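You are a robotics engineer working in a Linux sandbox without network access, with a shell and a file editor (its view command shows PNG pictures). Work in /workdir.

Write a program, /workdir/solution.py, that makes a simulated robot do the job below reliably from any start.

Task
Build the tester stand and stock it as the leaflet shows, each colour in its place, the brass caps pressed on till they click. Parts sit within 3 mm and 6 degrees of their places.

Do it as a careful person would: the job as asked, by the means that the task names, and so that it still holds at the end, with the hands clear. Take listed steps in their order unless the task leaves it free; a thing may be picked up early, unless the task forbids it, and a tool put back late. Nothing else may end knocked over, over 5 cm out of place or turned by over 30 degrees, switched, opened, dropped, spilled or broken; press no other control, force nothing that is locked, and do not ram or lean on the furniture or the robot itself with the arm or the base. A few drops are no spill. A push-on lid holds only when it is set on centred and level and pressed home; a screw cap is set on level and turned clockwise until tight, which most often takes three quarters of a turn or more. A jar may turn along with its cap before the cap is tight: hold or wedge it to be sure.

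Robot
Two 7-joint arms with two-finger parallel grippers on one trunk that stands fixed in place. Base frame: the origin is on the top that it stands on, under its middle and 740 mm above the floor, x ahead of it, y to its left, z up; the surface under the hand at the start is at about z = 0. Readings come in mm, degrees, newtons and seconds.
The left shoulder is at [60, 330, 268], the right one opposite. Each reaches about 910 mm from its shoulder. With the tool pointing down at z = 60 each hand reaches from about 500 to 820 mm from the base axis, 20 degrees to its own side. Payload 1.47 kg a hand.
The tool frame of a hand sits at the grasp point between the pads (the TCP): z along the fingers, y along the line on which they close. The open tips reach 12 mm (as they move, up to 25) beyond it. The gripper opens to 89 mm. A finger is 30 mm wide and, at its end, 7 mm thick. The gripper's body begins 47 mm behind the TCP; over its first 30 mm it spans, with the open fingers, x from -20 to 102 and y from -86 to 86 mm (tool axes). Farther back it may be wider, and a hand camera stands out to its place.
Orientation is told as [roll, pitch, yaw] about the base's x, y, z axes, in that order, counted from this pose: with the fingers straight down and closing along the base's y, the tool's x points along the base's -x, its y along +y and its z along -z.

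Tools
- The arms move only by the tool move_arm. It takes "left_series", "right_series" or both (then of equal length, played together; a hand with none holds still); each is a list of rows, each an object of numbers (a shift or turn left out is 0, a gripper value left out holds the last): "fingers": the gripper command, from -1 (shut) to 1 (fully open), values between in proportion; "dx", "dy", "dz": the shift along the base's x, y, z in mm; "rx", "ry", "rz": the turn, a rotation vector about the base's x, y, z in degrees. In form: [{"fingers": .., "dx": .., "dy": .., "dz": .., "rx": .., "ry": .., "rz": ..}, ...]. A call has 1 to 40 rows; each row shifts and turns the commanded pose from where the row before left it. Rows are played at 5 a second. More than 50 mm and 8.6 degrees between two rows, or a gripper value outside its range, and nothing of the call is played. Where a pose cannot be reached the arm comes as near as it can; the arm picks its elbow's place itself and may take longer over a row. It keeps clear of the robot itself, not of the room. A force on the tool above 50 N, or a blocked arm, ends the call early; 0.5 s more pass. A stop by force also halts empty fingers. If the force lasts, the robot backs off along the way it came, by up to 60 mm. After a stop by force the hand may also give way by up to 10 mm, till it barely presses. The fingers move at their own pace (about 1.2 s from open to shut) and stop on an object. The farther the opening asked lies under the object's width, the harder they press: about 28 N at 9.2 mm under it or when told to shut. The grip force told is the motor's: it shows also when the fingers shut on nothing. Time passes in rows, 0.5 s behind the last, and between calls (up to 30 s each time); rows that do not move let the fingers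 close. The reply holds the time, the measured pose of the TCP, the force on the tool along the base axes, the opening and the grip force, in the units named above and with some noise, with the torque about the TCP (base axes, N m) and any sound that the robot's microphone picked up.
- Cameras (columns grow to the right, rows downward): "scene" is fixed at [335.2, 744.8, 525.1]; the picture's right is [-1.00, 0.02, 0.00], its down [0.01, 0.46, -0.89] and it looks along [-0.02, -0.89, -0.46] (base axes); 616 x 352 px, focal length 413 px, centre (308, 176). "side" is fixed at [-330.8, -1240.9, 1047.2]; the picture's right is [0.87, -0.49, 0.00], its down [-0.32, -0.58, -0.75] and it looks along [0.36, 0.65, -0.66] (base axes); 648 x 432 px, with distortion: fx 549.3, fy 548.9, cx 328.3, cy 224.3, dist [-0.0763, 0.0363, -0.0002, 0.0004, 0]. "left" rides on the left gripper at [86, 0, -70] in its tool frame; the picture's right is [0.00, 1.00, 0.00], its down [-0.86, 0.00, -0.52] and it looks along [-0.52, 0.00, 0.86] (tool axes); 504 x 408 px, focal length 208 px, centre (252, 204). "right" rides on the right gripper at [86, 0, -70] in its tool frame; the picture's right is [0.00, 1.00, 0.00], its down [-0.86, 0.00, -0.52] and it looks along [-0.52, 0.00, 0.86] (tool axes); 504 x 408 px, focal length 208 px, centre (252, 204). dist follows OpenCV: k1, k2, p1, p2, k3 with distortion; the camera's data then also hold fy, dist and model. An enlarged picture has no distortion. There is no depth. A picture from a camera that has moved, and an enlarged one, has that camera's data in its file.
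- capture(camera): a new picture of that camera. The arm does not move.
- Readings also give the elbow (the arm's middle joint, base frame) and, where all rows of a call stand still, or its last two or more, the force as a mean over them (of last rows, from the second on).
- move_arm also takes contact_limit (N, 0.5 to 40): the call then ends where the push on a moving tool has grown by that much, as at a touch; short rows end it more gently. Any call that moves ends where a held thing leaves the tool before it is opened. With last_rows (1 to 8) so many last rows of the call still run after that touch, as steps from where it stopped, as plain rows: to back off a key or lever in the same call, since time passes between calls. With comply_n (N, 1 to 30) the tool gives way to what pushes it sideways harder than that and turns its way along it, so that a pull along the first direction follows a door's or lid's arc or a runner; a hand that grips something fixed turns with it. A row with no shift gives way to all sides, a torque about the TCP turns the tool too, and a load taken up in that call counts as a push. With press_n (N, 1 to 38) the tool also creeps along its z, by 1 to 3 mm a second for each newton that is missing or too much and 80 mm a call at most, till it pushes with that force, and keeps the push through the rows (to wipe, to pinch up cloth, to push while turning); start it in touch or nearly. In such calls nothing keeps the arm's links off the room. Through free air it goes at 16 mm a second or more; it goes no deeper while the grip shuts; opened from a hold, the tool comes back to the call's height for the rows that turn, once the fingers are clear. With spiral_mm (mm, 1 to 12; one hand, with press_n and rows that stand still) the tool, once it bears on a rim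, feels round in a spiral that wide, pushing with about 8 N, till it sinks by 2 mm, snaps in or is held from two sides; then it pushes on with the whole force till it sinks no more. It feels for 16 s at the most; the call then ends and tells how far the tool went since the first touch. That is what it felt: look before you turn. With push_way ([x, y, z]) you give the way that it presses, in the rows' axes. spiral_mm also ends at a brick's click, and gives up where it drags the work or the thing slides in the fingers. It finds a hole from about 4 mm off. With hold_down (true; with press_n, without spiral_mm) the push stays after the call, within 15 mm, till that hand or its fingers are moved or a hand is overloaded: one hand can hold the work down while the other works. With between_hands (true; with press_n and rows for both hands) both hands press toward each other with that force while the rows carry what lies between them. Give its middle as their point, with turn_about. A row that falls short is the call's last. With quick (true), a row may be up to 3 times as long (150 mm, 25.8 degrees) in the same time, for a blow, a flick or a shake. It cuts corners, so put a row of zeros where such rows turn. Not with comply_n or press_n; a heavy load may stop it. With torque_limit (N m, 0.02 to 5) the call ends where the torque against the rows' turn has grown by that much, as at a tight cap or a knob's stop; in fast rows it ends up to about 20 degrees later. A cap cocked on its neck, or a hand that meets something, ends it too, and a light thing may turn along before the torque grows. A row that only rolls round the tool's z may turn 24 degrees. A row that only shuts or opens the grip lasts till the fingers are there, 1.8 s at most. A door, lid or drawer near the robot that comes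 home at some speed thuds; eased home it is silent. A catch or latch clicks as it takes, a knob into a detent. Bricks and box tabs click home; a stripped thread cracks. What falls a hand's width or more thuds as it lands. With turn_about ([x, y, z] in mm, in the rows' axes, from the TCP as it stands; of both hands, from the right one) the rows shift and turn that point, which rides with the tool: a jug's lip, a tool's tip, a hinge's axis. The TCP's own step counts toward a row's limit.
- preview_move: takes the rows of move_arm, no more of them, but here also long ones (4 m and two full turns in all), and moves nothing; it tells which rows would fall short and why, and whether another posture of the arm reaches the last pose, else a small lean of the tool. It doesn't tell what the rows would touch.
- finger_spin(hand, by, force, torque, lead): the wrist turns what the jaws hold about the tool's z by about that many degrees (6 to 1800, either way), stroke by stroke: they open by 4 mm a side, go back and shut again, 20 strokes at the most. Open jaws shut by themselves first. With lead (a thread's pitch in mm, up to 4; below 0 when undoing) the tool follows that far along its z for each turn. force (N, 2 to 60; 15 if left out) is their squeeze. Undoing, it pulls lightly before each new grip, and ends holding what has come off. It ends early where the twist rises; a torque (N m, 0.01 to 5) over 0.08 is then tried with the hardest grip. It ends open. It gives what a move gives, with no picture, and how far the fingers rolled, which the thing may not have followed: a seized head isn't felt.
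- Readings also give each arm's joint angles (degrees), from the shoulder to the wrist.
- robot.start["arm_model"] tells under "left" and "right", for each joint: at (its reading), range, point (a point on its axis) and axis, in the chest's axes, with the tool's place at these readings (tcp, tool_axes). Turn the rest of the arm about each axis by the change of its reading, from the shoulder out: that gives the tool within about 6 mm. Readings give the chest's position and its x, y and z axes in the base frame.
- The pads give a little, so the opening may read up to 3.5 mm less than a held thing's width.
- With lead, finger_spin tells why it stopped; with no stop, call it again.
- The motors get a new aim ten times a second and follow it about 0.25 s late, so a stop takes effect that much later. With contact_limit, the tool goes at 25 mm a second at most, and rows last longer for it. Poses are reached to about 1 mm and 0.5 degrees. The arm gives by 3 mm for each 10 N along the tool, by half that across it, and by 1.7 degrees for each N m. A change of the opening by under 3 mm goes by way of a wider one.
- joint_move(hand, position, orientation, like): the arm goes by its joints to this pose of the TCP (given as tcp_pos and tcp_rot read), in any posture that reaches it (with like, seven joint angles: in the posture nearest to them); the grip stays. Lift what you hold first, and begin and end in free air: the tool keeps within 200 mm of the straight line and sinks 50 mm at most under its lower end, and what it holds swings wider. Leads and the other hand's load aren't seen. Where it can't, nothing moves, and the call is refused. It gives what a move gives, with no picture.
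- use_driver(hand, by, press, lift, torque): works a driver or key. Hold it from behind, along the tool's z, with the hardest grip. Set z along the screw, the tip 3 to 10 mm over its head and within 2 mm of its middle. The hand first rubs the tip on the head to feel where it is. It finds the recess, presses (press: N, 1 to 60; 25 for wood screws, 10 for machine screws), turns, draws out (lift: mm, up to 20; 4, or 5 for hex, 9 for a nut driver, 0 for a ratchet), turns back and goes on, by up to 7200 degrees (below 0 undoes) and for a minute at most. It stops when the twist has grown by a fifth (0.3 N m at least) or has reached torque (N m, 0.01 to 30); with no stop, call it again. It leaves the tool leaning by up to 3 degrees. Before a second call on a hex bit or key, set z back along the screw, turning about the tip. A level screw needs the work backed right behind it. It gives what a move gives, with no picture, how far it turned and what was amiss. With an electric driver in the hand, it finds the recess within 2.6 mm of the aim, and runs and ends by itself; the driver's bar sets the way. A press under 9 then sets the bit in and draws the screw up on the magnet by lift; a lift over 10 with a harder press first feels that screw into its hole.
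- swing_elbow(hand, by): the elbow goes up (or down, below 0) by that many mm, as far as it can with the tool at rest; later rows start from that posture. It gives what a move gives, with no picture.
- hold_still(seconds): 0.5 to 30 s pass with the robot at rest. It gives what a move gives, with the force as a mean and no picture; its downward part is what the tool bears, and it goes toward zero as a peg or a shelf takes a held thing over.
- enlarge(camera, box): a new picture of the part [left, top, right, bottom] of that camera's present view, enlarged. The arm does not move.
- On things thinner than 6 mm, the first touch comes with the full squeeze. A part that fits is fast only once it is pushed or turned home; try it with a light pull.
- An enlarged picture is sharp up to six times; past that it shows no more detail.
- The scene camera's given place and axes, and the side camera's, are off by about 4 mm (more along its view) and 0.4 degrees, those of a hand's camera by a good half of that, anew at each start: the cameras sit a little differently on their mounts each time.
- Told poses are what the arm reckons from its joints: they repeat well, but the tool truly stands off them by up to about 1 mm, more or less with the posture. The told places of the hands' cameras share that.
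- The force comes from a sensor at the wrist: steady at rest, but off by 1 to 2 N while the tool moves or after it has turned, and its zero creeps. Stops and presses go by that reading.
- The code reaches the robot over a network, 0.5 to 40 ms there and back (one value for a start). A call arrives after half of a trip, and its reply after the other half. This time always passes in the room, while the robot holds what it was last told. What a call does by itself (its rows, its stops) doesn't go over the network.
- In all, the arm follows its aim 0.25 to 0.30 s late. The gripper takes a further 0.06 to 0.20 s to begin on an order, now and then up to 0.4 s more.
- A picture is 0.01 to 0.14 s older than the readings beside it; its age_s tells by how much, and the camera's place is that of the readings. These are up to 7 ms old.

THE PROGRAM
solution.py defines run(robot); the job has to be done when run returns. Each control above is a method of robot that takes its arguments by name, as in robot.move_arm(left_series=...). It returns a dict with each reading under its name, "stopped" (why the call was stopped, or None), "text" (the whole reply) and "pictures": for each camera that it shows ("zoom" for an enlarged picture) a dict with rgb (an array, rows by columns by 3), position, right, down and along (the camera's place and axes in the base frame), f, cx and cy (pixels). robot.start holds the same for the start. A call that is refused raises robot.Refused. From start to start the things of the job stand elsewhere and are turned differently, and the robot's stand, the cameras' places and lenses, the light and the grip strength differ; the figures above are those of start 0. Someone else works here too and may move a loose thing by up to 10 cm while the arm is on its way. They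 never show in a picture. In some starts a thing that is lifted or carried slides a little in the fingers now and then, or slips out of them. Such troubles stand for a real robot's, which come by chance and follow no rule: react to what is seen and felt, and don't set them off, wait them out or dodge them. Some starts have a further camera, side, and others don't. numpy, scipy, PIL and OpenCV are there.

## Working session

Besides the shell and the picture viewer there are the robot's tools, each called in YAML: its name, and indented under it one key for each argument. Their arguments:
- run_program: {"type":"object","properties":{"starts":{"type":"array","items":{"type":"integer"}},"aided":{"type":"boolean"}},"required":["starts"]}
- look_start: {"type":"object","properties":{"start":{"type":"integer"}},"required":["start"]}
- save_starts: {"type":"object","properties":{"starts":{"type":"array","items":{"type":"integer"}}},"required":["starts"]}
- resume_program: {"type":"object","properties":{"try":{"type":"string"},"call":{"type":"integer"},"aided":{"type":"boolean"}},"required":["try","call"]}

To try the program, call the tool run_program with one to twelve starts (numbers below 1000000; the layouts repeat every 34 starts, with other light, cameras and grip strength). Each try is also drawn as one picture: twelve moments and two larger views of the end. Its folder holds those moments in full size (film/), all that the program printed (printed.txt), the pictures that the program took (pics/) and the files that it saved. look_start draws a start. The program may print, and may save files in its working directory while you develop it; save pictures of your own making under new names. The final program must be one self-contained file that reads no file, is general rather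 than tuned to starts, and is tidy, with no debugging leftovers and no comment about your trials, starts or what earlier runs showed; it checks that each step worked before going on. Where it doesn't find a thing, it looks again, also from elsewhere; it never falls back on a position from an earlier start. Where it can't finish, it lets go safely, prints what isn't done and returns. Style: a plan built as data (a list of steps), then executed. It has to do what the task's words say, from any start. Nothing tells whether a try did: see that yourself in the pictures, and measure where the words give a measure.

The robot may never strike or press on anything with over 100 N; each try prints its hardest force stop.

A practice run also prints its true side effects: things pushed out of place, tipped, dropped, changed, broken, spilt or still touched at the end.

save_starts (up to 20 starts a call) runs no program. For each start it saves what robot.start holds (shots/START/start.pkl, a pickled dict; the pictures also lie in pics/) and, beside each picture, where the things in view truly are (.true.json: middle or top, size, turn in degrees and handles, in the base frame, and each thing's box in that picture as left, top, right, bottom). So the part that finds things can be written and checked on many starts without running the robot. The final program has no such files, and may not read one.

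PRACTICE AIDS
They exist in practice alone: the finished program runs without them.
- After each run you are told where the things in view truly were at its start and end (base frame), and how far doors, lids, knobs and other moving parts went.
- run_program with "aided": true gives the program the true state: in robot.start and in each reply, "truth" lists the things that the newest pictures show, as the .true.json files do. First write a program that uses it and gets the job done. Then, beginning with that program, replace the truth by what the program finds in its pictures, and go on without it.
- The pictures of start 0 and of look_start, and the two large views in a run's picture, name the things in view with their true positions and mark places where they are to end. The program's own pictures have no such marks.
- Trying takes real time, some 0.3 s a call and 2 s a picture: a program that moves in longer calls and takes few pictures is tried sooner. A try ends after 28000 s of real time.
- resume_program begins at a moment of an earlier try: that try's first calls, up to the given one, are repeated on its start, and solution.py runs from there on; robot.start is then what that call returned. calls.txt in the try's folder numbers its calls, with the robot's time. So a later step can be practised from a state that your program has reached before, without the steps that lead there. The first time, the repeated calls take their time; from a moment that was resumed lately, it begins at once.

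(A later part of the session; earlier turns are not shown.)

```bash
cd /workdir; for s in 2 13 14 15; do echo "== $s"; grep -E "##|TEXT|Trace|REFUSED" runs/020_start$s/log.txt | cut -c1-190 | head -75; done
```

```text
== 2
  65  136 ## SINK cheek at -132 mm proud -0.1 wiggles 0
  70  139 ## SEEN cheek at -132 mm [-132.1   25.7    9.7]
  81  159    TEXT heard: thud
  81  159 ## cheek at +132 mm: the cheek slipped out of the fingers
  90  175 ## cheek at +132 mm: no way to take it
 116  235 ## cheek at +132 mm: no way to take it
 136  281 ## cheek at +132 mm: no way to take it
 156  328 ## cheek at +132 mm: no way to take it
 179  376 ## cheek at +132 mm: no way to take it
 197  422 ## cheek at +132 mm: no way to take it
 221  481 ## cheek at +132 mm: no way to take it
 258  554 ## SINK purple cream jar at -93 mm proud 0.1 wiggles 0
 263  558 ## SEEN purple cream jar at -93 mm [-93.8 -31.9  10. ]
 280  587 ## SINK pink cream jar at -31 mm proud 0.0 wiggles 0
 285  591 ## SEEN pink cream jar at -31 mm [-30.7 -32.4  10.4]
 301  620 ## SINK green cream jar at +31 mm proud -0.4 wiggles 0
 306  624 ## SEEN green cream jar at +31 mm [ 30.9 -31.5  10. ]
 325  657 ## SINK yellow cream jar at +93 mm proud -0.1 wiggles 0
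 330  661 ## SEEN yellow cream jar at +93 mm [ 92.7 -32.   10.2]
 347  689 ## SINK purple name plate at -93 mm proud -0.0 wiggles 0
 352  693 ## SEEN purple name plate at -93 mm [-93.2 -72.3   9.9]
 370  721 ## SINK pink name plate at -31 mm proud 0.1 wiggles 0
 375  725 ## SEEN pink name plate at -31 mm [-31.3 -72.    9.9]
 393  756 ## SINK green name plate at +31 mm proud 0.9 wiggles 0
 398  760 ## SEEN green name plate at +31 mm [ 30.8 -71.7  10. ]
 415  789 ## SINK yellow name plate at +93 mm proud -0.3 wiggles 0
 420  793 ## SEEN yellow name plate at +93 mm [ 92.7 -72.   10. ]
 442  829 ## SINK forked post at -110 mm proud 5.2 wiggles 4
 447  832 ## SEEN forked post at -110 mm [-108.8   70.1    4.9]
 471  870 ## SINK forked post at +110 mm proud 6.2 wiggles 4
 476  874 ## SEEN forked post at +110 mm [111.5  70.1   4.7]
 482  881 ## header sign at +0 mm: the header sign has moved
 509  924 ## SINK forked post at +110 mm proud 5.4 wiggles 4
 514  927 ## SEEN forked post at +110 mm [111.5  70.2   6.4]
 538  969 ## SINK header sign at +0 mm proud 5.7 wiggles 4
 543  973 ## SEEN header sign at +0 mm [  5.2  71.  163.9]
 543  973 ## header sign at +0 mm: the header sign is not seen in its seat
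 566 1019 ## forked post at -110 mm: no way to take it
 566 1019 ## forked post at -110 mm: no way to take it
 587 1098 ## forked post at +110 mm: the forked post has moved
 593 1108 ## forked post at +110 mm: the forked post has moved
 671 1274 ## forked post at -110 mm: the forked post does not go in
 674 1285    TEXT heard: thud
 702 1361 ## yellow name plate at +93 mm: the jaws missed the yellow name plate
 705 1364 ## forked post at -110 mm: no way to take it
 732 1440 ## forked post at +110 mm: the forked post has moved
 815 1592 ## forked post at +110 mm: the forked post does not go in
 855 1700 ## forked post at -110 mm: no way to take it
 856 1700 REFUSED joint_move it found no way there; nothing moved
 891 1788 ## forked post at -110 mm: no way to take it
 924 1874 ## forked post at +110 mm: no way to take it
 960 1966 ## forked post at +110 mm: no way to take it
 995 2053 ## forked post at -110 mm: no way to take it
1031 2145 ## forked post at -110 mm: no way to take it
1063 2228 ## forked post at +110 mm: no way to take it
1095 2316 ## forked post at +110 mm: no way to take it
1122 2416 ## Not done: cheek at +132 mm
1122 2416 ## Not done: shelf at +0 mm
1122 2416 ## Not done: purple serum bottle at -93 mm
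1122 2416 ## Not done: pink serum bottle at -31 mm
1122 2416 ## Not done: green serum bottle at +31 mm
1122 2416 ## Not done: yellow serum bottle at +93 mm
1122 2416 ## Not done: forked post at -110 mm
1122 2416 ## Not done: forked post at +110 mm
1122 2416 ## Not done: header sign at +0 mm
1122 2416 ## Not done: brass cap at -110 mm
1122 2416 ## Not done: brass cap at +110 mm
1122 2416 ## END cheek at -132 mm [-0.6  0.5 -0.   0.3 -0.1 -0.2]
1122 2416 ## END purple cream jar at -93 mm [-0.2 -0.3  0.4 -0.1  0.1 -0. ]
1122 2416 ## END pink cream jar at -31 mm [ 0.3 -0.7  0.2  0.1  0.3 -0. ]
1122 2416 ## END green cream jar at +31 mm [ 0.3  0.9  0.1  1.4 -0.7  0. ]
1122 2416 ## END yellow cream jar at +93 mm [-0.2 -0.2 -0.1  0.1  0.1 -0. ]
1122 2416 ## END purple name plate at -93 mm [ 0.6  0.1  0.2  1.1 -0.8 -0.1]
1122 2416 ## END pink name plate at -31 mm [-0.1 -0.   0.4  0.  -0.1  0.4]
1122 2416 ## END green name plate at +31 mm [ 0.3  0.7 -0.   0.9 -1.   0.1]
== 13
  65  142 ## SINK cheek at -132 mm proud 0.3 wiggles 1
  70  145 ## SEEN cheek at -132 mm [-132.2   26.3    9.8]
  94  184 ## SINK cheek at +132 mm proud -0.0 wiggles 1
  99  188 ## SEEN cheek at +132 mm [132.3  26.3   9.8]
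 110  209 ## shelf at +0 mm: the shelf slipped out of the fingers
 131  242 ## SINK shelf at +0 mm proud 0.4 wiggles 0
 136  245 ## SEEN shelf at +0 mm [-0.1 26.4 70.2]
 152  271 ## SINK purple serum bottle at -93 mm proud -0.9 wiggles 0
 157  275 ## SEEN purple serum bottle at -93 mm [-93.6  26.5  75.1]
 174  301 ## SINK pink serum bottle at -31 mm proud -0.8 wiggles 0
 179  305 ## SEEN pink serum bottle at -31 mm [-31.9  27.   75.2]
 199  332 ## SINK green serum bottle at +31 mm proud -0.9 wiggles 0
 204  336 ## SEEN green serum bottle at +31 mm [31.2 27.2 75. ]
 221  362 ## SINK yellow serum bottle at +93 mm proud -0.5 wiggles 0
 226  366 ## SEEN yellow serum bottle at +93 mm [92.6 27.4 75.5]
 255  417 ## SINK purple cream jar at -93 mm proud 0.0 wiggles 0
 260  421 ## SEEN purple cream jar at -93 mm [-92.8 -32.3  10. ]
 260  421 ## cheek at -132 mm: no way to take it
 262  423 ## cheek at -132 mm: no way to take it
 301  506 ## SINK pink cream jar at -31 mm proud -0.3 wiggles 0
 306  510 ## SEEN pink cream jar at -31 mm [-30.7 -32.2   9.9]
 322  538 ## SINK green cream jar at +31 mm proud -0.2 wiggles 0
 327  542 ## SEEN green cream jar at +31 mm [ 31.3 -32.1  10. ]
 331  547 ## yellow cream jar at +93 mm: the yellow cream jar is not where it was
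 335  550 ## yellow cream jar at +93 mm: the yellow cream jar is not where it was
 360  597 ## yellow cream jar at +93 mm: the yellow cream jar is not where it was
 403  677 ## SINK yellow cream jar at +93 mm proud -0.2 wiggles 0
 408  681 ## SEEN yellow cream jar at +93 mm [ 93.  -31.6  10.1]
 427  717 ## SINK purple name plate at -93 mm proud -0.2 wiggles 0
 432  720 ## SEEN purple name plate at -93 mm [-93.3 -72.1  10. ]
 450  750 ## SINK pink name plate at -31 mm proud -0.6 wiggles 0
 455  754 ## SEEN pink name plate at -31 mm [-31. -72.  10.]
 476  793 ## SINK green name plate at +31 mm proud 0.2 wiggles 0
 481  797 ## SEEN green name plate at +31 mm [ 30.7 -71.7  10. ]
 491  814 REFUSED joint_move it found no way there; nothing moved
 493  816 REFUSED joint_move it found no way there; nothing moved
 495  817 REFUSED joint_move it found no way there; nothing moved
 504  832 ## SINK yellow name plate at +281 mm proud 0.6 wiggles 0
 507  836 ## yellow name plate at +93 mm: the right arm refused a move
 535  889 ## SINK yellow cream jar at +93 mm proud 0.0 wiggles 0
 540  894 ## SEEN yellow cream jar at +93 mm [ 93.1 -31.4  10. ]
 562  927 ## SINK purple name plate at -93 mm proud -1.0 wiggles 1
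 567  931 ## SEEN purple name plate at -93 mm [-92.8 -71.6  10. ]
 578  952 REFUSED joint_move it found no way there; nothing moved
 580  954 REFUSED joint_move it found no way there; nothing moved
 592  970 ## SINK yellow name plate at +93 mm proud -0.1 wiggles 0
 597  974 ## SEEN yellow name plate at +93 mm [ 92.7 -71.8  10. ]
 623 1019 ## SINK forked post at -110 mm proud 5.5 wiggles 4
 628 1023 ## SEEN forked post at -110 mm [-108.9   69.8    6. ]
 650 1068 ## SINK forked post at +110 mm proud 6.8 wiggles 4
 655 1072 ## SEEN forked post at +110 mm [111.3  70.1   6.5]
 679 1110 ## SINK header sign at +0 mm proud 62.5 wiggles 4
 700 1140 ## SINK header sign at +0 mm proud 5.4 wiggles 4
 705 1144 ## SEEN header sign at +0 mm [ 27.   63.1 157.7]
 705 1144 ## header sign at +0 mm: the header sign is not seen in its seat
 707 1145 ## cheek at -132 mm: no way to take it
 743 1236 ## SINK pink serum bottle at -31 mm proud -0.7 wiggles 0
 748 1240 ## SEEN pink serum bottle at -31 mm [-32.2  27.6  75.7]
 780 1306 ## SINK forked post at -110 mm proud 5.3 wiggles 4
 785 1309 ## SEEN forked post at -110 mm [-108.7   69.7    4.9]
 794 1324 ## cheek at +132 mm: no way to take it
 804 1353 ## cheek at +132 mm: no way to take it
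 848 1484    TEXT heard: thud
 848 1484 ## cheek at -132 mm: the cheek slipped out of the fingers
 891 1603 ## cheek at +132 mm: no way to take it
 932 1721 ## cheek at +132 mm: no way to take it
 973 1853 ## cheek at -132 mm: the cheek has moved
1009 1941 ## cheek at -132 mm: no way to take it
1047 2039 ## cheek at +132 mm: no way to take it
1084 2133 ## cheek at +132 mm: no way to take it
1108 2201 ## cheek at -132 mm: no way to take it
1135 2281 ## cheek at +132 mm: no way to take it
1162 2363 ## cheek at +132 mm: no way to take it
1213 2486 ## SINK purple serum bottle at +415 mm proud -0.7 wiggles 0
1216 2491 ## purple serum bottle at -93 mm: the base is not where it was
== 14
  64  138 ## SINK cheek at -132 mm proud -0.2 wiggles 1
  69  142 ## SEEN cheek at -132 mm [-132.2   25.8    9.8]
  91  177 ## SINK cheek at +132 mm proud -0.6 wiggles 0
  96  180 ## SEEN cheek at +132 mm [132.3  26.4   9.9]
 108  209    TEXT heard: thud
 108  209 ## shelf at +0 mm: the shelf slipped out of the fingers
 128  237 ## SINK shelf at +0 mm proud 0.2 wiggles 0
 133  241 ## SEEN shelf at +0 mm [-0.  26.6 70.2]
 151  269 ## SINK purple serum bottle at -93 mm proud -1.1 wiggles 0
 156  273 ## SEEN purple serum bottle at -93 mm [-92.6  27.3  75. ]
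 173  299 ## SINK pink serum bottle at -31 mm proud -1.1 wiggles 0
 178  302 ## SEEN pink serum bottle at -31 mm [-30.   27.2  75. ]
 187  317 REFUSED joint_move it found no way there; nothing moved
 188  317 REFUSED joint_move it found no way there; nothing moved
 199  334 ## SINK green serum bottle at +31 mm proud -1.1 wiggles 0
 204  338 ## SEEN green serum bottle at +31 mm [31.9 27.2 75.5]
 224  364 ## SINK yellow serum bottle at +93 mm proud -0.8 wiggles 0
 229  368 ## SEEN yellow serum bottle at +93 mm [94.  27.5 74.9]
 246  398 ## SINK purple cream jar at -93 mm proud -0.3 wiggles 0
 251  402 ## SEEN purple cream jar at -93 mm [-93.2 -32.4  10. ]
 272  433 ## SINK pink cream jar at -31 mm proud -0.3 wiggles 0
 277  436 ## SEEN pink cream jar at -31 mm [-30.4 -32.1  10. ]
 295  467 ## SINK green cream jar at +31 mm proud -0.1 wiggles 0
 300  471 ## SEEN green cream jar at +31 mm [ 31.1 -31.4  10.3]
 322  511 REFUSED joint_move it found no way there; nothing moved
 323  511 REFUSED joint_move it found no way there; nothing moved
 325  513 REFUSED joint_move it found no way there; nothing moved
 326  513 REFUSED joint_move it found no way there; nothing moved
 327  513 REFUSED joint_move it found no way there; nothing moved
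 337  527 ## SINK yellow cream jar at +418 mm proud -0.6 wiggles 0
 340  531 ## yellow cream jar at +93 mm: the right arm refused a move
 364  577 REFUSED joint_move it found no way there; nothing moved
 365  577 REFUSED joint_move it found no way there; nothing moved
 367  579 REFUSED joint_move it found no way there; nothing moved
 368  579 REFUSED joint_move it found no way there; nothing moved
 369  579 REFUSED joint_move it found no way there; nothing moved
 379  593 ## SINK yellow cream jar at +418 mm proud -0.7 wiggles 0
 382  597 ## yellow cream jar at +93 mm: the right arm refused a move
 401  628 ## cheek at -132 mm: no way to take it
 401  628 ## cheek at -132 mm: no way to take it
 442  720 REFUSED joint_move it found no way there; nothing moved
 443  720 REFUSED joint_move it found no way there; nothing moved
 445  722 REFUSED joint_move it found no way there; nothing moved
 446  722 REFUSED joint_move it found no way there; nothing moved
 447  722 REFUSED joint_move it found no way there; nothing moved
 459  738 ## SINK yellow cream jar at +420 mm proud -0.4 wiggles 0
 462  742 ## yellow cream jar at +93 mm: the right arm refused a move
 505  825 REFUSED joint_move it found no way there; nothing moved
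 506  825 REFUSED joint_move it found no way there; nothing moved
 508  827 REFUSED joint_move it found no way there; nothing moved
 516  841 ## SINK yellow cream jar at +420 mm proud -0.4 wiggles 0
 519  845 ## yellow cream jar at +93 mm: the right arm refused a move
 544  886 ## cheek at +132 mm: no way to take it
 544  886 ## cheek at +132 mm: no way to take it
 581  970 REFUSED joint_move it found no way there; nothing moved
 582  970 REFUSED joint_move it found no way there; nothing moved
 584  972 REFUSED joint_move it found no way there; nothing moved
 585  972 REFUSED joint_move it found no way there; nothing moved
 586  972 REFUSED joint_move it found no way there; nothing moved
 598  987 ## SINK yellow cream jar at +421 mm proud -0.4 wiggles 0
 601  991 ## yellow cream jar at +93 mm: the right arm refused a move
 641 1074 REFUSED joint_move it found no way there; nothing moved
 642 1074 REFUSED joint_move it found no way there; nothing moved
 644 1076 REFUSED joint_move it found no way there; nothing moved
 645 1076 REFUSED joint_move it found no way there; nothing moved
 646 1076 REFUSED joint_move it found no way there; nothing moved
 656 1091 ## SINK yellow cream jar at +421 mm proud -0.3 wiggles 0
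 659 1094 ## yellow cream jar at +93 mm: the right arm refused a move
 700 1176 REFUSED joint_move it found no way there; nothing moved
 701 1176 REFUSED joint_move it found no way there; nothing moved
 703 1178 REFUSED joint_move it found no way there; nothing moved
 704 1178 REFUSED joint_move it found no way there; nothing moved
 705 1178 REFUSED joint_move it found no way there; nothing moved
 715 1192 ## SINK yellow cream jar at +422 mm proud -0.4 wiggles 0
 718 1196 ## yellow cream jar at +93 mm: the right arm refused a move
== 15
  63  126 ## SINK cheek at -132 mm proud 0.9 wiggles 0
  68  130 ## SEEN cheek at -132 mm [-131.9   26.1   10. ]
  87  160 ## SINK cheek at +132 mm proud -0.7 wiggles 0
  92  164 ## SEEN cheek at +132 mm [131.5  26.2   9.9]
 112  196 ## SINK shelf at +421 mm proud 0.1 wiggles 0
 115  200 ## shelf at +0 mm: no free way for the right arm
 121  205 ## cheek at +132 mm: the cheek has moved
 142  240 ## SINK shelf at +420 mm proud -0.4 wiggles 0
 145  244 ## shelf at +0 mm: no free way for the right arm
 183  311 ## SINK cheek at +132 mm proud 0.5 wiggles 0
 188  314 ## SEEN cheek at +132 mm [131.6  26.   10.2]
 212  357 ## SINK shelf at +426 mm proud 4.3 wiggles 4
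 231  384 ## SINK shelf at +426 mm proud 4.1 wiggles 4
 251  411 ## SINK shelf at +426 mm proud 4.3 wiggles 4
 269  438 ## SINK shelf at +426 mm proud 4.2 wiggles 4
 274  442 ## shelf at +0 mm: the shelf does not go in
 275  444    TEXT heard: thud
 275  444 Traceback (most recent call last):
Traceback (most recent call last):
Traceback (most recent call last):
```

```bash
cd /workdir && for s in 2 13 14 15; do tail -1 runs/020_start$s/log.txt; done; grep -E "##|TEXT" runs/020_start14/log.txt | sed -n '60,200p' | grep -v "no way to take" | cut -c1-170 | head -60; du -sh runs; df -h /workdir | tail -1
```

```text
1122 2416 END real 2808 cpu 616
2713 5601 END real 6743 cpu 1318
3397 6358 END real 7564 cpu 1067
 275  444 END real 623 cpu 100
1058 1729 ## header sign at +0 mm: the header sign is not seen in its seat
1113 1859 ## SINK forked post at -110 mm proud 5.5 wiggles 4
1118 1863 ## SEEN forked post at -110 mm [-108.8   69.7    4.9]
1178 2008 ## SINK forked post at -110 mm proud 5.5 wiggles 4
1183 2011 ## SEEN forked post at -110 mm [-108.5   69.7    5. ]
1207 2052 ## SINK forked post at +110 mm proud 5.6 wiggles 4
1212 2055 ## SEEN forked post at +110 mm [111.8  69.8   5. ]
1290 2241 ## SINK forked post at -110 mm proud 6.2 wiggles 4
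1295 2245 ## SEEN forked post at -110 mm [-109.2   69.7    4.8]
1319 2289 ## SINK forked post at +110 mm proud 10.5 wiggles 4
1336 2319 ## SINK forked post at +110 mm proud 5.8 wiggles 4
1341 2322 ## SEEN forked post at +110 mm [111.5  69.7   4.9]
1424 2533 ## SINK forked post at -110 mm proud 5.3 wiggles 4
1429 2536 ## SEEN forked post at -110 mm [-108.7   69.8    5.1]
1452 2574 ## SINK forked post at +110 mm proud 5.7 wiggles 4
1457 2577 ## SEEN forked post at +110 mm [111.6  69.9   5. ]
1501 2675 ## SINK forked post at -110 mm proud 5.4 wiggles 4
1506 2679 ## SEEN forked post at -110 mm [-111.6   69.8    6.5]
1530 2717 ## SINK forked post at +110 mm proud 6.7 wiggles 4
1535 2721 ## SEEN forked post at +110 mm [111.5  69.5   4.9]
1578 2817 ## SINK forked post at -110 mm proud 5.3 wiggles 4
1583 2821 ## SEEN forked post at -110 mm [-108.7   69.5    5. ]
1607 2865 ## SINK forked post at +110 mm proud 5.6 wiggles 4
1612 2869 ## SEEN forked post at +110 mm [111.6  69.6   4.8]
1658 2972 ## SINK forked post at +110 mm proud 8.0 wiggles 4
1677 3002 ## SINK forked post at +110 mm proud 6.6 wiggles 4
1682 3006 ## SEEN forked post at +110 mm [111.6  69.6   4.9]
1724 3097 ## SINK forked post at +110 mm proud 5.7 wiggles 4
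1729 3100 ## SEEN forked post at +110 mm [111.5  69.5   5. ]
1770 3192 ## SINK pink serum bottle at -31 mm proud -1.4 wiggles 0
1775 3196 ## SEEN pink serum bottle at -31 mm [-30.  26.  74.]
1800 3238 ## SINK forked post at -110 mm proud 5.4 wiggles 4
1805 3242 ## SEEN forked post at -110 mm [-108.8   69.4    5. ]
1835 3298 ## SINK brass cap at -110 mm proud 13.1 wiggles 4
1849 3316 ## SINK brass cap at -110 mm proud 12.9 wiggles 4
1863 3333 ## SINK brass cap at -110 mm proud 12.4 wiggles 4
1877 3350 ## SINK brass cap at -110 mm proud 13.0 wiggles 4
1891 3367 ## SINK brass cap at +413 mm proud -1.1 wiggles 0
1894 3371 ## brass cap at -110 mm: the brass cap does not go in
1921 3415 ## SINK forked post at +110 mm proud 5.6 wiggles 4
1926 3419 ## SEEN forked post at +110 mm [111.6  69.9   5. ]
1950 3462    TEXT heard: snap
1957 3477 ## CAP 12 3.52308536793916 [ 0.2  0.  10.6] elbow: [100.0, -295.0, 561.0]
1958 3478 ## CAP 16 3.393120780565482 [ 0.3 -0.4 14.6] elbow: [101.0, -295.1, 561.0]
1959 3480 ## CAP 20 3.078201509246526 [ 0.2 -0.3 19.7] elbow: [101.9, -295.0, 561.2]
1960 3482 ## CAP 25 2.5491984102606295 [ 0.7 -0.5 23.5] elbow: [101.0, -295.0, 561.0]
1961 3484 ## CAP 30 -7.992250949441967 [-0.3 -0.3 23. ] elbow: [105.0, -295.0, 559.9]
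1962 3485 ## CAP 38 -31.550801589739393 [ 0.9 -0.3 22.9] elbow: [110.2, -295.2, 559.0]
1962 3485 ## SINK brass cap at -110 mm proud -31.6 wiggles 4
2011 3536 ## brass cap at -110 mm: the brass cap does not go in
2066 3667 ## SINK forked post at -110 mm proud 5.1 wiggles 4
2071 3671 ## SEEN forked post at -110 mm [-108.5   69.7    5. ]
2130 3798 ## SINK forked post at -110 mm proud 5.5 wiggles 4
2135 3802 ## SEEN forked post at -110 mm [-108.4   69.9    5. ]
2277 4158 ## SINK forked post at -110 mm proud 5.2 wiggles 4
2282 4161 ## SEEN forked post at -110 mm [-108.6   70.     5. ]
2302 4196 ## green cream jar at +31 mm: something is in the way of the green cream jar
2366 4330 ## SINK forked post at -110 mm proud 5.3 wiggles 4
2371 4334 ## SEEN forked post at -110 mm [-108.4   70.     5. ]
2436 4476 ## SINK purple name plate at -93 mm proud -0.7 wiggles 0
1.5G	runs
/dev/vda        252G  3.0G   79G   4% /
```

View /workdir/runs/020_start14/film.png

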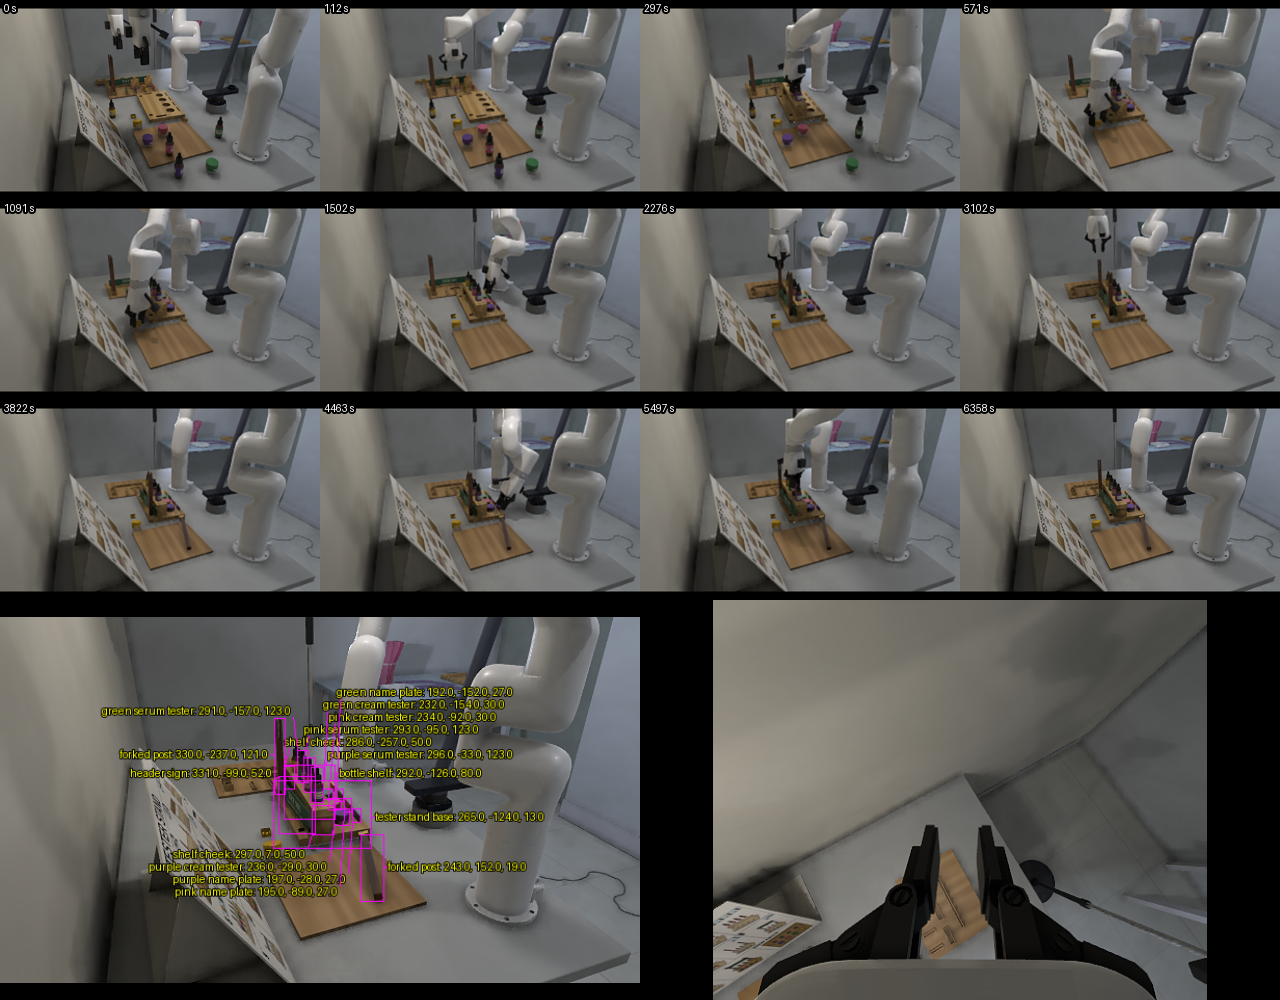

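```bash
cd /workdir && awk '$1>=182 && $1<=192' runs/020_start14/log.txt | cut -c1-200; echo ...; awk '$1>=302 && $1<=341' runs/020_start14/log.txt | cut -c1-200; sed -n '186,190p;320,328p' runs/020_start14/calls.txt | cut -c1-400
```

```text
 182  311   play l 3 [  0.3  -0.5 -67.9  -0.   -0.1   0. ] w45.6 F [ 0.1  0.2 -0.1] err [-0.4  0.1  1.   0.  -0.1  0.1] moved [ -0.7  -0.1 -66.8] 
 183  311   fit green serum bottle [183] 65/72 n64 LOOSE [-0.4  0.2  1.3 -0.5  0.1  0. ] 
 183  311   fit green serum bottle [183] 67/71 n65 STANDING [ 0.  -0.1  0.1 -0.   0.  -0. ] 
 183  311   fit green serum bottle [181, 183] 66/77 n127 LOOSE [ 0.2  0.   1.1 -0.4 -0.  -0. ] 
 183  311   fit green serum bottle [181, 183] 68/77 n127 STANDING [-0.  -0.1  0.1 -0.1 -0.   0. ] 
 184  313   play l 8 [ -0.2   0.  -21.9  -0.    0.    0. ] w45.6 F [0.2 0.  0.4] err [ 0.4  0.1  0.4  0.1 -0.1  0.1] moved [  0.6   0.  -22.5] 
 185  314   play l 1 [0. 0. 0. 0. 0. 0.] w29.3 F [-0.2 -0.2  0.2] err [ 0.5  0.2  0.9  0.1 -0.1  0.1] moved [0.1 0.1 0.5] 
 186  317   play l 8 [  0.   0. 130.   0.   0.   0.] w29.3 F [-0.2  0.3 -0.6] err [ 0.1  0.2  0.7  0.1 -0.1  0.1] moved [ -0.4   0.  129.8] 
 187  317 REFUSED joint_move it found no way there; nothing moved
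 188  317 REFUSED joint_move it found no way there; nothing moved
 189  319   swing l [46, -23, 23, 131, 9, 96, 74] [126.  81. 260.] dq 1
 190  321   swing l [52, -1, 13, 106, 10, 100, -2] [174. -19. 294.] dq 2
 190  321   swing l [52, -1, 13, 106, 10, 100, -2] [174. -19. 294.] dq 2
 191  325   swing l [57, 43, 2, 57, 12, 107, -153] [ 302. -163.  218.] dq 3
 191  325   swing l [57, 43, 2, 57, 12, 107, -153] [ 302. -163.  218.] dq 3
 192  326   swing l [57, 43, 2, 60, 11, 104, -154] [ 302. -163.  198.] dq 1
...
 302  476   swing l [3, 1, 31, 122, -1, 57, 79] [446.  72. 195.] dq 22
 304  479   swing l [-14, -12, 50, 131, 11, 57, 164] [389.  72. 194.] dq 2
 306  485   swing l [-3, -1, 46, 123, 1, 57, -92] [390.  15. 195.] dq 6
 308  487   swing l [22, 8, 18, 114, -3, 59, -4] [446.  15. 195.] dq 1
 309  487   fit base [303, 305, 307, 309] 79/92 n226 FLAT [-0.1 -0.1  0.4 -0.  -0.1  0.1] 
 309  487   fit leaflet [303, 305, 307, 309] 59/98 n351 FLAT [ 0.8 -0.8 -3.5  0.2 -0.6  0.5] 
 309  487   fit rack [303, 305, 307, 309] 64/2 n12 FLAT [-0.1 10.6 -0.5 -0.   0.   0.5] BAD
 309  487   fit board [303, 305, 307, 309] 81/97 n222 FLAT [-0.3  0.3 -0.2 -0.1 -0.2  0.1] 
 309  487   fit cheek [303, 305, 307, 309] 64/78 n249 LOOSE [ 1.1 -0.7  0.5  0.3  0.1  0.5] 
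 309  487   fit cheek [303, 305, 307, 309] 64/78 n247 SEATED [ 1.1 -0.8  0.5  0.1  0.   0.7] 
 309  487   fit cheek [303, 305, 307, 309] 0/0 n0 LOOSE [ 0.  0. -0.  0.  0.  0.] BAD
 309  487   fit cheek [303, 305, 307, 309] 0/0 n0 SEATED [ 0.  0. -0.  0.  0.  0.] BAD
 309  487   fit shelf [303, 305, 307, 309] 84/88 n231 LOOSE [ 0.7 -0.2  0.9 -0.3  0.7  0.2] 
 309  487   fit shelf [303, 305, 307, 309] 83/88 n237 SEATED [ 0.5 -0.1  0.1  0.   0.1  0. ] 
 309  487   fit purple serum bottle [303, 305, 307, 309] 69/30 n60 LOOSE [-0.1 -0.5 -2.   0.5 -1.   0. ] 
 309  487   fit purple serum bottle [303, 305, 307, 309] 68/47 n61 SEATED [ 0.4 -0.7 -0.2  0.   0.   0. ] 
 309  487   fit pink serum bottle [303, 305, 307, 309] 17/2 n4 LOOSE [12.   3.5 -1.1  0.7 -2.9 -0.5] BAD
 309  487   fit pink serum bottle [303, 305, 307, 309] 0/0 n0 SEATED [ 0. -0. -0.  0.  0.  0.] BAD
 309  487   fit green serum bottle [303, 305, 307, 309] 0/0 n0 LOOSE [ 0. -0. -0.  0.  0.  0.] BAD
 309  487   fit green serum bottle [303, 305, 307, 309] 0/0 n0 SEATED [ 0. -0. -0.  0.  0.  0.] BAD
 309  487   fit yellow serum bottle [303, 305, 307, 309] 0/0 n0 LOOSE [-0.  0. -0.  0.  0.  0.] BAD
 309  487   fit yellow serum bottle [303, 305, 307, 309] 0/0 n0 SEATED [-0.  0. -0.  0.  0.  0.] BAD
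 309  487   fit purple cream jar [303, 305, 307, 309] 0/0 n0 LOOSE [ 0.  0. -0.  0.  0.  0.] BAD
 309  487   fit purple cream jar [303, 305, 307, 309] 0/0 n0 SEATED [ 0.  0. -0.  0.  0.  0.] BAD
 309  487   fit pink cream jar [303, 305, 307, 309] 0/0 n0 LOOSE [ 0.  0. -0.  0.  0.  0.] BAD
 309  487   fit pink cream jar [303, 305, 307, 309] 0/0 n0 SEATED [ 0.  0. -0.  0.  0.  0.] BAD
 309  487   fit green cream jar [303, 305, 307, 309] 0/0 n0 LOOSE [ 0.  0. -0.  0.  0.  0.] BAD
 309  487   fit green cream jar [303, 305, 307, 309] 0/0 n0 SEATED [ 0.  0. -0.  0.  0.  0.] BAD
 309  487   fit yellow cream jar [303, 305, 307, 309] 63/79 n492 LOOSE [ 0.2 -0.2  0.3  0.4  0.5  0.3] 
 309  487   fit yellow cream jar [303, 305, 307, 309] 66/0 n317  [ 0.  -0.3  0.8 -0.2 -0.  -0. ] BAD
 309  487   fit purple name plate [303, 305, 307, 309] 0/0 n0 LOOSE [ 0.  0. -0.  0.  0.  0.] BAD
 309  487   fit purple name plate [303, 305, 307, 309] 0/0 n0 STANDING [-0. -0.  0.  0.  0.  0.] BAD
 309  487   fit pink name plate [303, 305, 307, 309] 0/0 n0 LOOSE [0. 0. 0. 0. 0. 0.] BAD
 309  487   fit pink name plate [303, 305, 307, 309] 0/0 n0 STANDING [ 0. -0. -0.  0.  0.  0.] BAD
 309  487   fit green name plate [303, 305, 307, 309] 17/2 n1 LOOSE [-2.   2.1 -1.  -0.5  0.1  0.7] BAD
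 309  487   fit green name plate [303, 305, 307, 309] 27/1 n2 STANDING [-0.5  2.3 -0.  -0.   0.   0.2] BAD
 309  487   fit yellow name plate [303, 305, 307, 309] 0/0 n0 LOOSE [ 0.  0. -0.  0.  0.  0.] BAD
 309  487   fit yellow name plate [303, 305, 307, 309] 0/0 n0 STANDING [-0.  0.  0.  0.  0.  0.] BAD
 309  487   fit forked post [303, 305, 307, 309] 0/0 n0 LOOSE [ 0. -0.  0.  0.  0.  0.] BAD
 309  487   fit forked post [303, 305, 307, 309] 0/0 n0 STANDING [0. 0. 0. 0. 0. 0.] BAD
 309  487   fit forked post [303, 305, 307, 309] 0/0 n0 LOOSE [-0. -0.  0.  0.  0.  0.] BAD
 309  487   fit forked post [303, 305, 307, 309] 0/0 n0 STANDING [-0.  0.  0.  0.  0.  0.] BAD
 309  487   fit header sign [303, 305, 307, 309] 0/0 n0 LOOSE [0. 0. 0. 0. 0. 0.] BAD
 309  487   fit header sign [303, 305, 307, 309] 0/0 n0 STANDING [-0. -0.  0.  0.  0.  0.] BAD
 309  487   fit brass cap [303, 305, 307, 309] 58/71 n202 LOOSE [ 0.6 -0.4  0.3 -2.1 -1.3  1. ] 
 309  487   fit brass cap [303, 305, 307, 309] 56/70 n210 STANDING [-0.   0.1  0.8 -0.  -0.  -0.4] 
 309  487   fit brass cap [303, 305, 307, 309] 56/25 n72 LOOSE [ 0.5 -0.7 -0.9 -3.  -0.8  2. ] 
 309  487   fit brass cap [303, 305, 307, 309] 50/67 n57  [ 0.1  0.  -0.1 -0.2 -0.3 -0.1] 
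 309  487 CHOOSE yellow cream jar ('right', '3.5', 'w40', 'tilt -15')
 310  492   swing l [22, 6, 18, 112, -2, 62, -4] [446.  15. 215.] dq 3
 311  494   swing l [-28, -10, -1, 65, 0, 80, 0] [465. 561. 704.] dq 2
 312  497   swing r [10, -16, 0, 97, -6, 77, -26] [ 514. -274.  500.] dq 0
 313  498   swing r [51, 8, -4, 122, -3, 42, -72] [415.  40. 152.] dq 3
 314  498   fit brass cap [314] 31/2 n2 LOOSE [-0.8 -0.3  0.  -0.   0.   0.1] BAD
 314  498   fit brass cap [314] 31/2 n2 STANDING [-0. -0.  0. -0.  0.  0.] BAD
 315  498   fit yellow cream jar [315] 74/91 n120 LOOSE [ 0.1 -0.4 -0.8 -0.1  0.   0. ] 
 315  498   fit yellow cream jar [315] 70/0 n80  [-0.  -0.3  1.  -1.1 -0.5 -0.3] BAD
 315  498   fit yellow cream jar [315] 74/91 n120 LOOSE [ 0. -0. -0. -0.  0.  0.] 
 315  498   fit yellow cream jar [315] 70/0 n80  [-0.  -0.2  1.  -1.  -0.5 -0.3] BAD
 316  503   play r 3 [  0.2  -0.4 -78.8  -0.1   0.    0. ] w56.4 F [ 0.1 -0.1  0. ] err [ 0.6 -0.1  0.5  0.1 -0.   0.2] moved [  0.9   0.  -78.7] 
 317  503   fit yellow cream jar [317] 75/88 n105 LOOSE [-0.   0.3  0.2  0.2  0.1  0.1] 
 317  503   fit yellow cream jar [317] 62/0 n64  [ 0.1 -0.3  0.1 -2.2 -1.1 -0.7] BAD
 317  503   fit yellow cream jar [315, 317] 75/93 n226 LOOSE [ 0.  -0.2 -0.1 -0.1 -0.1 -0. ] 
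 317  503   fit yellow cream jar [315, 317] 68/0 n145  [-0.1 -0.2  1.2 -1.2 -0.6 -0.4] BAD
 318  506   play r 8 [  0.    0.1 -21.9   0.1   0.1   0. ] w56.4 F [-0.2  0.6  0.1] err [ 0.6  0.3 -0.2 -0.1  0.   0.2] moved [  0.    0.4 -22.6] 
 319  507   play r 1 [0. 0. 0. 0. 0. 0.] w40.0 F [-0.4 -0.1  0.6] err [ 0.2  0.2  0.4 -0.1 -0.   0.2] moved [-0.4 -0.1  0.6] 
 320  509   play r 8 [  0.   0. 120.   0.   0.   0.] w40.0 F [-0.4  0.2 -0.5] err [ 0.4  0.4  0.7 -0.  -0.1  0.2] moved [  0.2   0.2 120.3] 
 321  511   swing r [61, -22, -16, 156, 53, 12, -59] [368. -24. 201.] dq 2
 322  511 REFUSED joint_move it found no way there; nothing moved
 323  511 REFUSED joint_move it found no way there; nothing moved
 324  513   swing r [66, -25, -16, 153, 78, -9, -25] [424. -58. 268.] dq 2
 325  513 REFUSED joint_move it found no way there; nothing moved
 326  513 REFUSED joint_move it found no way there; nothing moved
 327  513 REFUSED joint_move it found no way there; nothing moved
 328  514   swing r [63, -17, -14, 145, 58, 4, -37] [422.  20. 280.] dq 1
 329  516   swing r [60, -10, -12, 137, 38, 18, -48] [407.  65. 258.] dq 0
 329  516   swing r [60, -10, -12, 137, 38, 18, -48] [407.  65. 258.] dq 0
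 330  517   swing r [59, 7, -12, 121, -2, 45, -72] [415.  41. 173.] dq 4
 330  517   swing r [59, 7, -12, 121, -2, 45, -72] [415.  41. 173.] dq 4
 332  517   fit yellow cream jar [331, 332] 77/84 n147 GRIPPED [ 0.2  0.2  0.1 -0.1  0.1  0.1] 
 332  517   fit yellow cream jar [331, 332] 77/84 n147 SLID [ 0.2  0.2  0.  -0.1  0.2  0.1] 
 332  517   fit yellow cream jar [331, 332] 77/84 n147 SLIPPED [ 0.2  0.2  0.  -0.1  0.3  0.1] 
 333  522   play r 4 [  -0.1   -0.2 -102.9   -0.1   -0.     0.1] w40.0 F [ 0.1  0.  -0.4] err [ 0.3 -0.1 -0.4 -0.1  0.1 -0.1] moved [   0.1   -0.8 -103.6] 
 336  526   play r 16 [  0.    0.  -17.6   0.    0.    0. ] w40.0 F [ 0.  -0.1 -1. ] err [-0.3 -0.1  0.6 -0.1  0.1 -0.1] moved [ -0.6   0.  -16.7] 
 337  527   play r 4 [0. 0. 0. 0. 0. 0.] w40.0 F [-0.5 -0.9  7.4] err [0. 0. 0. 0. 0. 0.] moved [ 1.   0.7 -0.6] 
 337  527 ## SINK yellow cream jar at +418 mm proud -0.6 wiggles 0
 339  529   play r 1 [0. 0. 0. 0. 0. 0.] w48.0 F [-0.1  0.   0. ] err [ 0.   0.  -0.1  0.   0.   0. ] moved [ 0.   0.  -0.1] 
 340  531   play r 7 [  0.   0. 100.   0.   0.   0.] w48.0 F [ 0.1 -0.1 -0.6] err [0.  0.3 0.  0.  0.  0.1] moved [  0.    0.3 100.1] 
 340  531 ## yellow cream jar at +93 mm: the right arm refused a move
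 341  532   play r 1 [0. 0. 0. 0. 0. 0.] w56.0 F [ 0.1 -0.2 -0.4] err [-0.1  0.   0.2  0.   0.   0.1] moved [-0.1 -0.3  0.2] 
186 316.6 s move_arm
187 319.0 s joint_move
188 321.2 s joint_move
189 325.0 s joint_move
190 325.9 s joint_move
320 513.1 s joint_move
321 514.4 s joint_move
322 515.5 s joint_move
323 517.2 s joint_move
324 517.2 s capture
325 517.2 s enlarge
326 522.1 s move_arm
327 522.1 s capture
328 522.2 s enlarge
```

```bash
cd /workdir && awk '$1>=1940 && $1<=1966' runs/020_start14/log.txt | cut -c1-220; echo; awk '$1>=1822 && $1<=1836' runs/020_start14/log.txt | cut -c1-220
```

```text
1940 3449   play r 7 [ -1.7  -2.8 -17.7   2.1  -2.7  -0.7] w38.8 F [-0.1  0.  -0.3] err [ 0.6 -0.1  0.3 -0.  -0.1  0. ] moved [ -1.1  -3.5 -17.6] 
1941 3450   play r 1 [0. 0. 0. 0. 0. 0.] w23.2 F [-0.1 -0.2  0.2] err [ 0.7 -0.2  0.4 -0.  -0.1  0. ] moved [ 0.1 -0.1  0.1] 
1942 3453   play r 8 [  0.   0. 130.   0.   0.   0.] w23.2 F [ 0.2  0.1 -0.4] err [ 0.3  0.1  1.2 -0.   0.   0.1] moved [ -0.4   0.3 130.8] 
1943 3454   swing r [29, -13, 31, 118, -3, 76, -156] [274.  22. 294.] dq 1
1944 3456   swing r [-3, 1, 46, 103, 8, 89, -144] [350. -14. 298.] dq 15
1946 3456   fit brass cap [1945, 1946] 65/94 n79 GRIPPED [-0.2  0.  -0.2  0.   0.  -0.1] 
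1946 3456   fit brass cap [1945, 1946] 66/94 n78 SLID [ 0.3  0.  -0.9 -0.   0.3 -0. ] 
1946 3456   fit brass cap [1945, 1946] 62/94 n78 SLIPPED [ 0.6  0.  -1.6 -0.   1.9 -0. ] 
1946 3456   fit base [1945, 1946] 79/77 n238 FLAT [ 0.4 -0.1 -0.3  0.  -0.   0. ] 
1946 3456   fit forked post [1945, 1946] 72/49 n93 LOOSE [-1.3 -1.2  0.1  0.3  0.3 -9.4] 
1946 3456   fit forked post [1945, 1946] 62/49 n83 SEATED [-0.3 -0.7 -0.1  0.3 -0.1 -3.8] 
1947 3458   play r 2 [ -0.6  -3.5 -35.    0.3   0.2  -9.5] w23.2 F [-0.4  0.1  0. ] err [-0.7 -0.2  0.1 -0.1 -0.1 -0.2] moved [ -1.8  -3.6 -34.8] 
1949 3458   fit base [1948, 1949] 78/80 n242 FLAT [-0.4  0.2  0.1  0.  -0.  -0. ] 
1949 3458   fit forked post [1948, 1949] 70/59 n40 LOOSE [ 0.7  0.2 -0.   0.3  0.  -0. ] 
1949 3458   fit forked post [1948, 1949] 67/57 n39 SEATED [ 0.2  0.  -0.   0.1  0.  -0.1] 
1950 3462    TEXT heard: snap
1950 3462   play r 15 [  0.    0.  -15.7   0.    0.    0. ] w23.2 F [ 0.7  0.1 -0.4] err [0. 0. 0. 0. 0. 0.] moved [  1.4   0.6 -10.9] stopped in row 13 (right hand): the force on the tool changed by as much as was asked
1951 3463   play r 4 [0. 0. 0. 0. 0. 0.] w23.2 F [ 0.6 -0.3  5.8] err [0. 0. 0. 0. 0. 0.] moved [ 0.5  0.4 -0.1] 
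1952 3466   play r 10 [0. 0. 0. 0. 0. 0.] w22.8 F [0.7 0.3 2.5] err [0. 0. 0. 0. 0. 0.] moved [-0.6 -0.2  0. ] 
1953 3468   play r 10 [0. 0. 0. 0. 0. 0.] w22.8 F [1.1 0.3 2.9] err [0. 0. 0. 0. 0. 0.] moved [ 0.4 -0.3  0.1] 
1954 3471   play r 10 [0. 0. 0. 0. 0. 0.] w22.8 F [ 0.2 -0.3  3.2] err [0. 0. 0. 0. 0. 0.] moved [-0.2  0.2  0. ] 
1955 3473   play r 10 [0. 0. 0. 0. 0. 0.] w22.8 F [ 0.4 -0.2  3.2] err [0. 0. 0. 0. 0. 0.] moved [-0.4 -0.5 -0.1] 
1956 3475   play r 4 [0. 0. 0. 0. 0. 0.] w22.8 F [ 0.1 -0.5  7.3] err [0. 0. 0. 0. 0. 0.] moved [ 0.7  0.2 -0.1] 
1957 3477   play r 6 [0. 0. 0. 0. 0. 0.] w22.8 F [ 0.2  0.  10.6] err [0. 0. 0. 0. 0. 0.] moved [ 0.2  0.  -0.1] 
1957 3477 ## CAP 12 3.52308536793916 [ 0.2  0.  10.6] elbow: [100.0, -295.0, 561.0]
1958 3478   play r 6 [0. 0. 0. 0. 0. 0.] w22.8 F [ 0.3 -0.4 14.6] err [0. 0. 0. 0. 0. 0.] moved [ 0.8  1.  -0.1] 
1958 3478 ## CAP 16 3.393120780565482 [ 0.3 -0.4 14.6] elbow: [101.0, -295.1, 561.0]
1959 3480   play r 6 [0. 0. 0. 0. 0. 0.] w22.8 F [ 0.2 -0.3 19.7] err [0. 0. 0. 0. 0. 0.] moved [ 1.2  0.6 -0.3] 
1959 3480 ## CAP 20 3.078201509246526 [ 0.2 -0.3 19.7] elbow: [101.9, -295.0, 561.2]
1960 3482   play r 6 [0. 0. 0. 0. 0. 0.] w22.8 F [ 0.7 -0.5 23.5] err [0. 0. 0. 0. 0. 0.] moved [ 0.4  0.4 -0.5] 
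1960 3482 ## CAP 25 2.5491984102606295 [ 0.7 -0.5 23.5] elbow: [101.0, -295.0, 561.0]
1961 3484   play r 6 [0. 0. 0. 0. 0. 0.] w22.8 F [-0.3 -0.3 23. ] err [0. 0. 0. 0. 0. 0.] moved [ -0.4  -0.6 -10.6] 
1961 3484 ## CAP 30 -7.992250949441967 [-0.3 -0.3 23. ] elbow: [105.0, -295.0, 559.9]
1962 3485   play r 6 [0. 0. 0. 0. 0. 0.] w23.2 F [ 0.9 -0.3 22.9] err [0. 0. 0. 0. 0. 0.] moved [  0.4   0.9 -23.5] 
1962 3485 ## CAP 38 -31.550801589739393 [ 0.9 -0.3 22.9] elbow: [110.2, -295.2, 559.0]
1962 3485 ## SINK brass cap at -110 mm proud -31.6 wiggles 4
1965 3486   fit brass cap [1964, 1965] 25/34 n47 GRIPPED [ 0.3  0.   0.3 -0.   0.   0. ] BAD
1965 3486   fit brass cap [1964, 1965] 29/87 n14 SLID [ -5.1   0.  -17.2  -0.    0.    0. ] 
1965 3486   fit brass cap [1964, 1965] 17/86 n12 SLIPPED [-5.2 -0.  -7.7 -0.  -0.5  0.1] BAD
1966 3489   play r 10 [ 0.   0.  28.9 -0.3  0.2  0.1] w22.8 F [-0.2 -0.1 -1.1] err [-0.1  0.8  0.1  0.2 -0.3 -0.1] moved [-0.1  0.8 29. ] 

1822 3279   play r 1 [0. 0. 0. 0. 0. 0.] w22.8 F [-0.2 -0.3  0.2] err [ 0.3 -0.  -0.3 -0.1  0.1 -0.2] moved [-0.1  0.1 -0.1] 
1823 3281   play r 8 [  0.   0. 140.   0.   0.   0.] w22.8 F [0.6 0.2 0.1] err [-0.  -0.1  0.5 -0.1  0.1 -0.1] moved [ -0.3  -0.1 140.8] 
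1824 3282   swing r [51, -9, -15, 113, -1, 80, -6] [399. -92. 299.] dq 1
1825 3284   swing r [36, -12, 11, 118, 3, 73, -40] [339. -17. 294.] dq 0
1827 3284   fit brass cap [1826, 1827] 71/95 n60 GRIPPED [-0.1  0.   0.3  0.   0.1 -0. ] 
1827 3284   fit brass cap [1826, 1827] 75/95 n61 SLID [-1.5  0.   1.7  0.   0.1 -0.1] 
1827 3284   fit brass cap [1826, 1827] 75/95 n60 SLIPPED [-1.3  0.   1.5  0.   0.7 -0.2] 
1827 3284   fit base [1826, 1827] 76/92 n270 FLAT [-0.3 -0.   0.   0.1 -0.   0. ] 
1827 3284   fit forked post [1826, 1827] 73/71 n201 LOOSE [ 0.3  0.2  1.4  0.8 -0.1  1.1] 
1827 3284   fit forked post [1826, 1827] 72/70 n199 SEATED [ 0.2 -1.   0.5  0.2 -0.   0.9] 
1828 3286   play r 2 [ -0.3  -1.9 -34.1   0.3  -0.1   0.9] w22.8 F [0.3 0.  0. ] err [-0.   0.3  0.3  0.   0.1  0.1] moved [ -0.2  -2.  -33.4] 
1830 3286   fit base [1829, 1830] 71/82 n196 FLAT [ 0.4  0.2  0.3  0.1 -0.   0. ] 
1830 3286   fit forked post [1829, 1830] 71/73 n138 LOOSE [-0.1  0.5  1.6  0.1  0.   0.3] 
1830 3286   fit forked post [1829, 1830] 71/73 n142 SEATED [-0.2 -0.4  0.3  0.1  0.   0.4] 
1831 3288   play r 15 [  0.    0.  -15.9   0.    0.    0. ] w22.8 F [-0.2  0.1  0.3] err [0. 0. 0. 0. 0. 0.] moved [ 0.3  0.3 -1.6] stopped in row 6 (right hand): the force on the tool changed by as much as was asked; th
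1832 3291   play r 10 [0. 0. 0. 0. 0. 0.] w22.8 F [0.2 0.4 2.1] err [0. 0. 0. 0. 0. 0.] moved [-0.3 -0.5  0. ] 
1833 3293   play r 10 [0. 0. 0. 0. 0. 0.] w22.8 F [0.2 0.3 3.5] err [0. 0. 0. 0. 0. 0.] moved [ 0.1  0.2 -0.1] 
1834 3296   play r 10 [0. 0. 0. 0. 0. 0.] w22.8 F [0.  0.3 2.6] err [0. 0. 0. 0. 0. 0.] moved [0.4 0.2 0.1] 
1835 3298   play r 10 [0. 0. 0. 0. 0. 0.] w22.8 F [0.2 0.3 2.6] err [0. 0. 0. 0. 0. 0.] moved [ 0.1 -0.5 -0.2] 
1835 3298 ## SINK brass cap at -110 mm proud 13.1 wiggles 4
```

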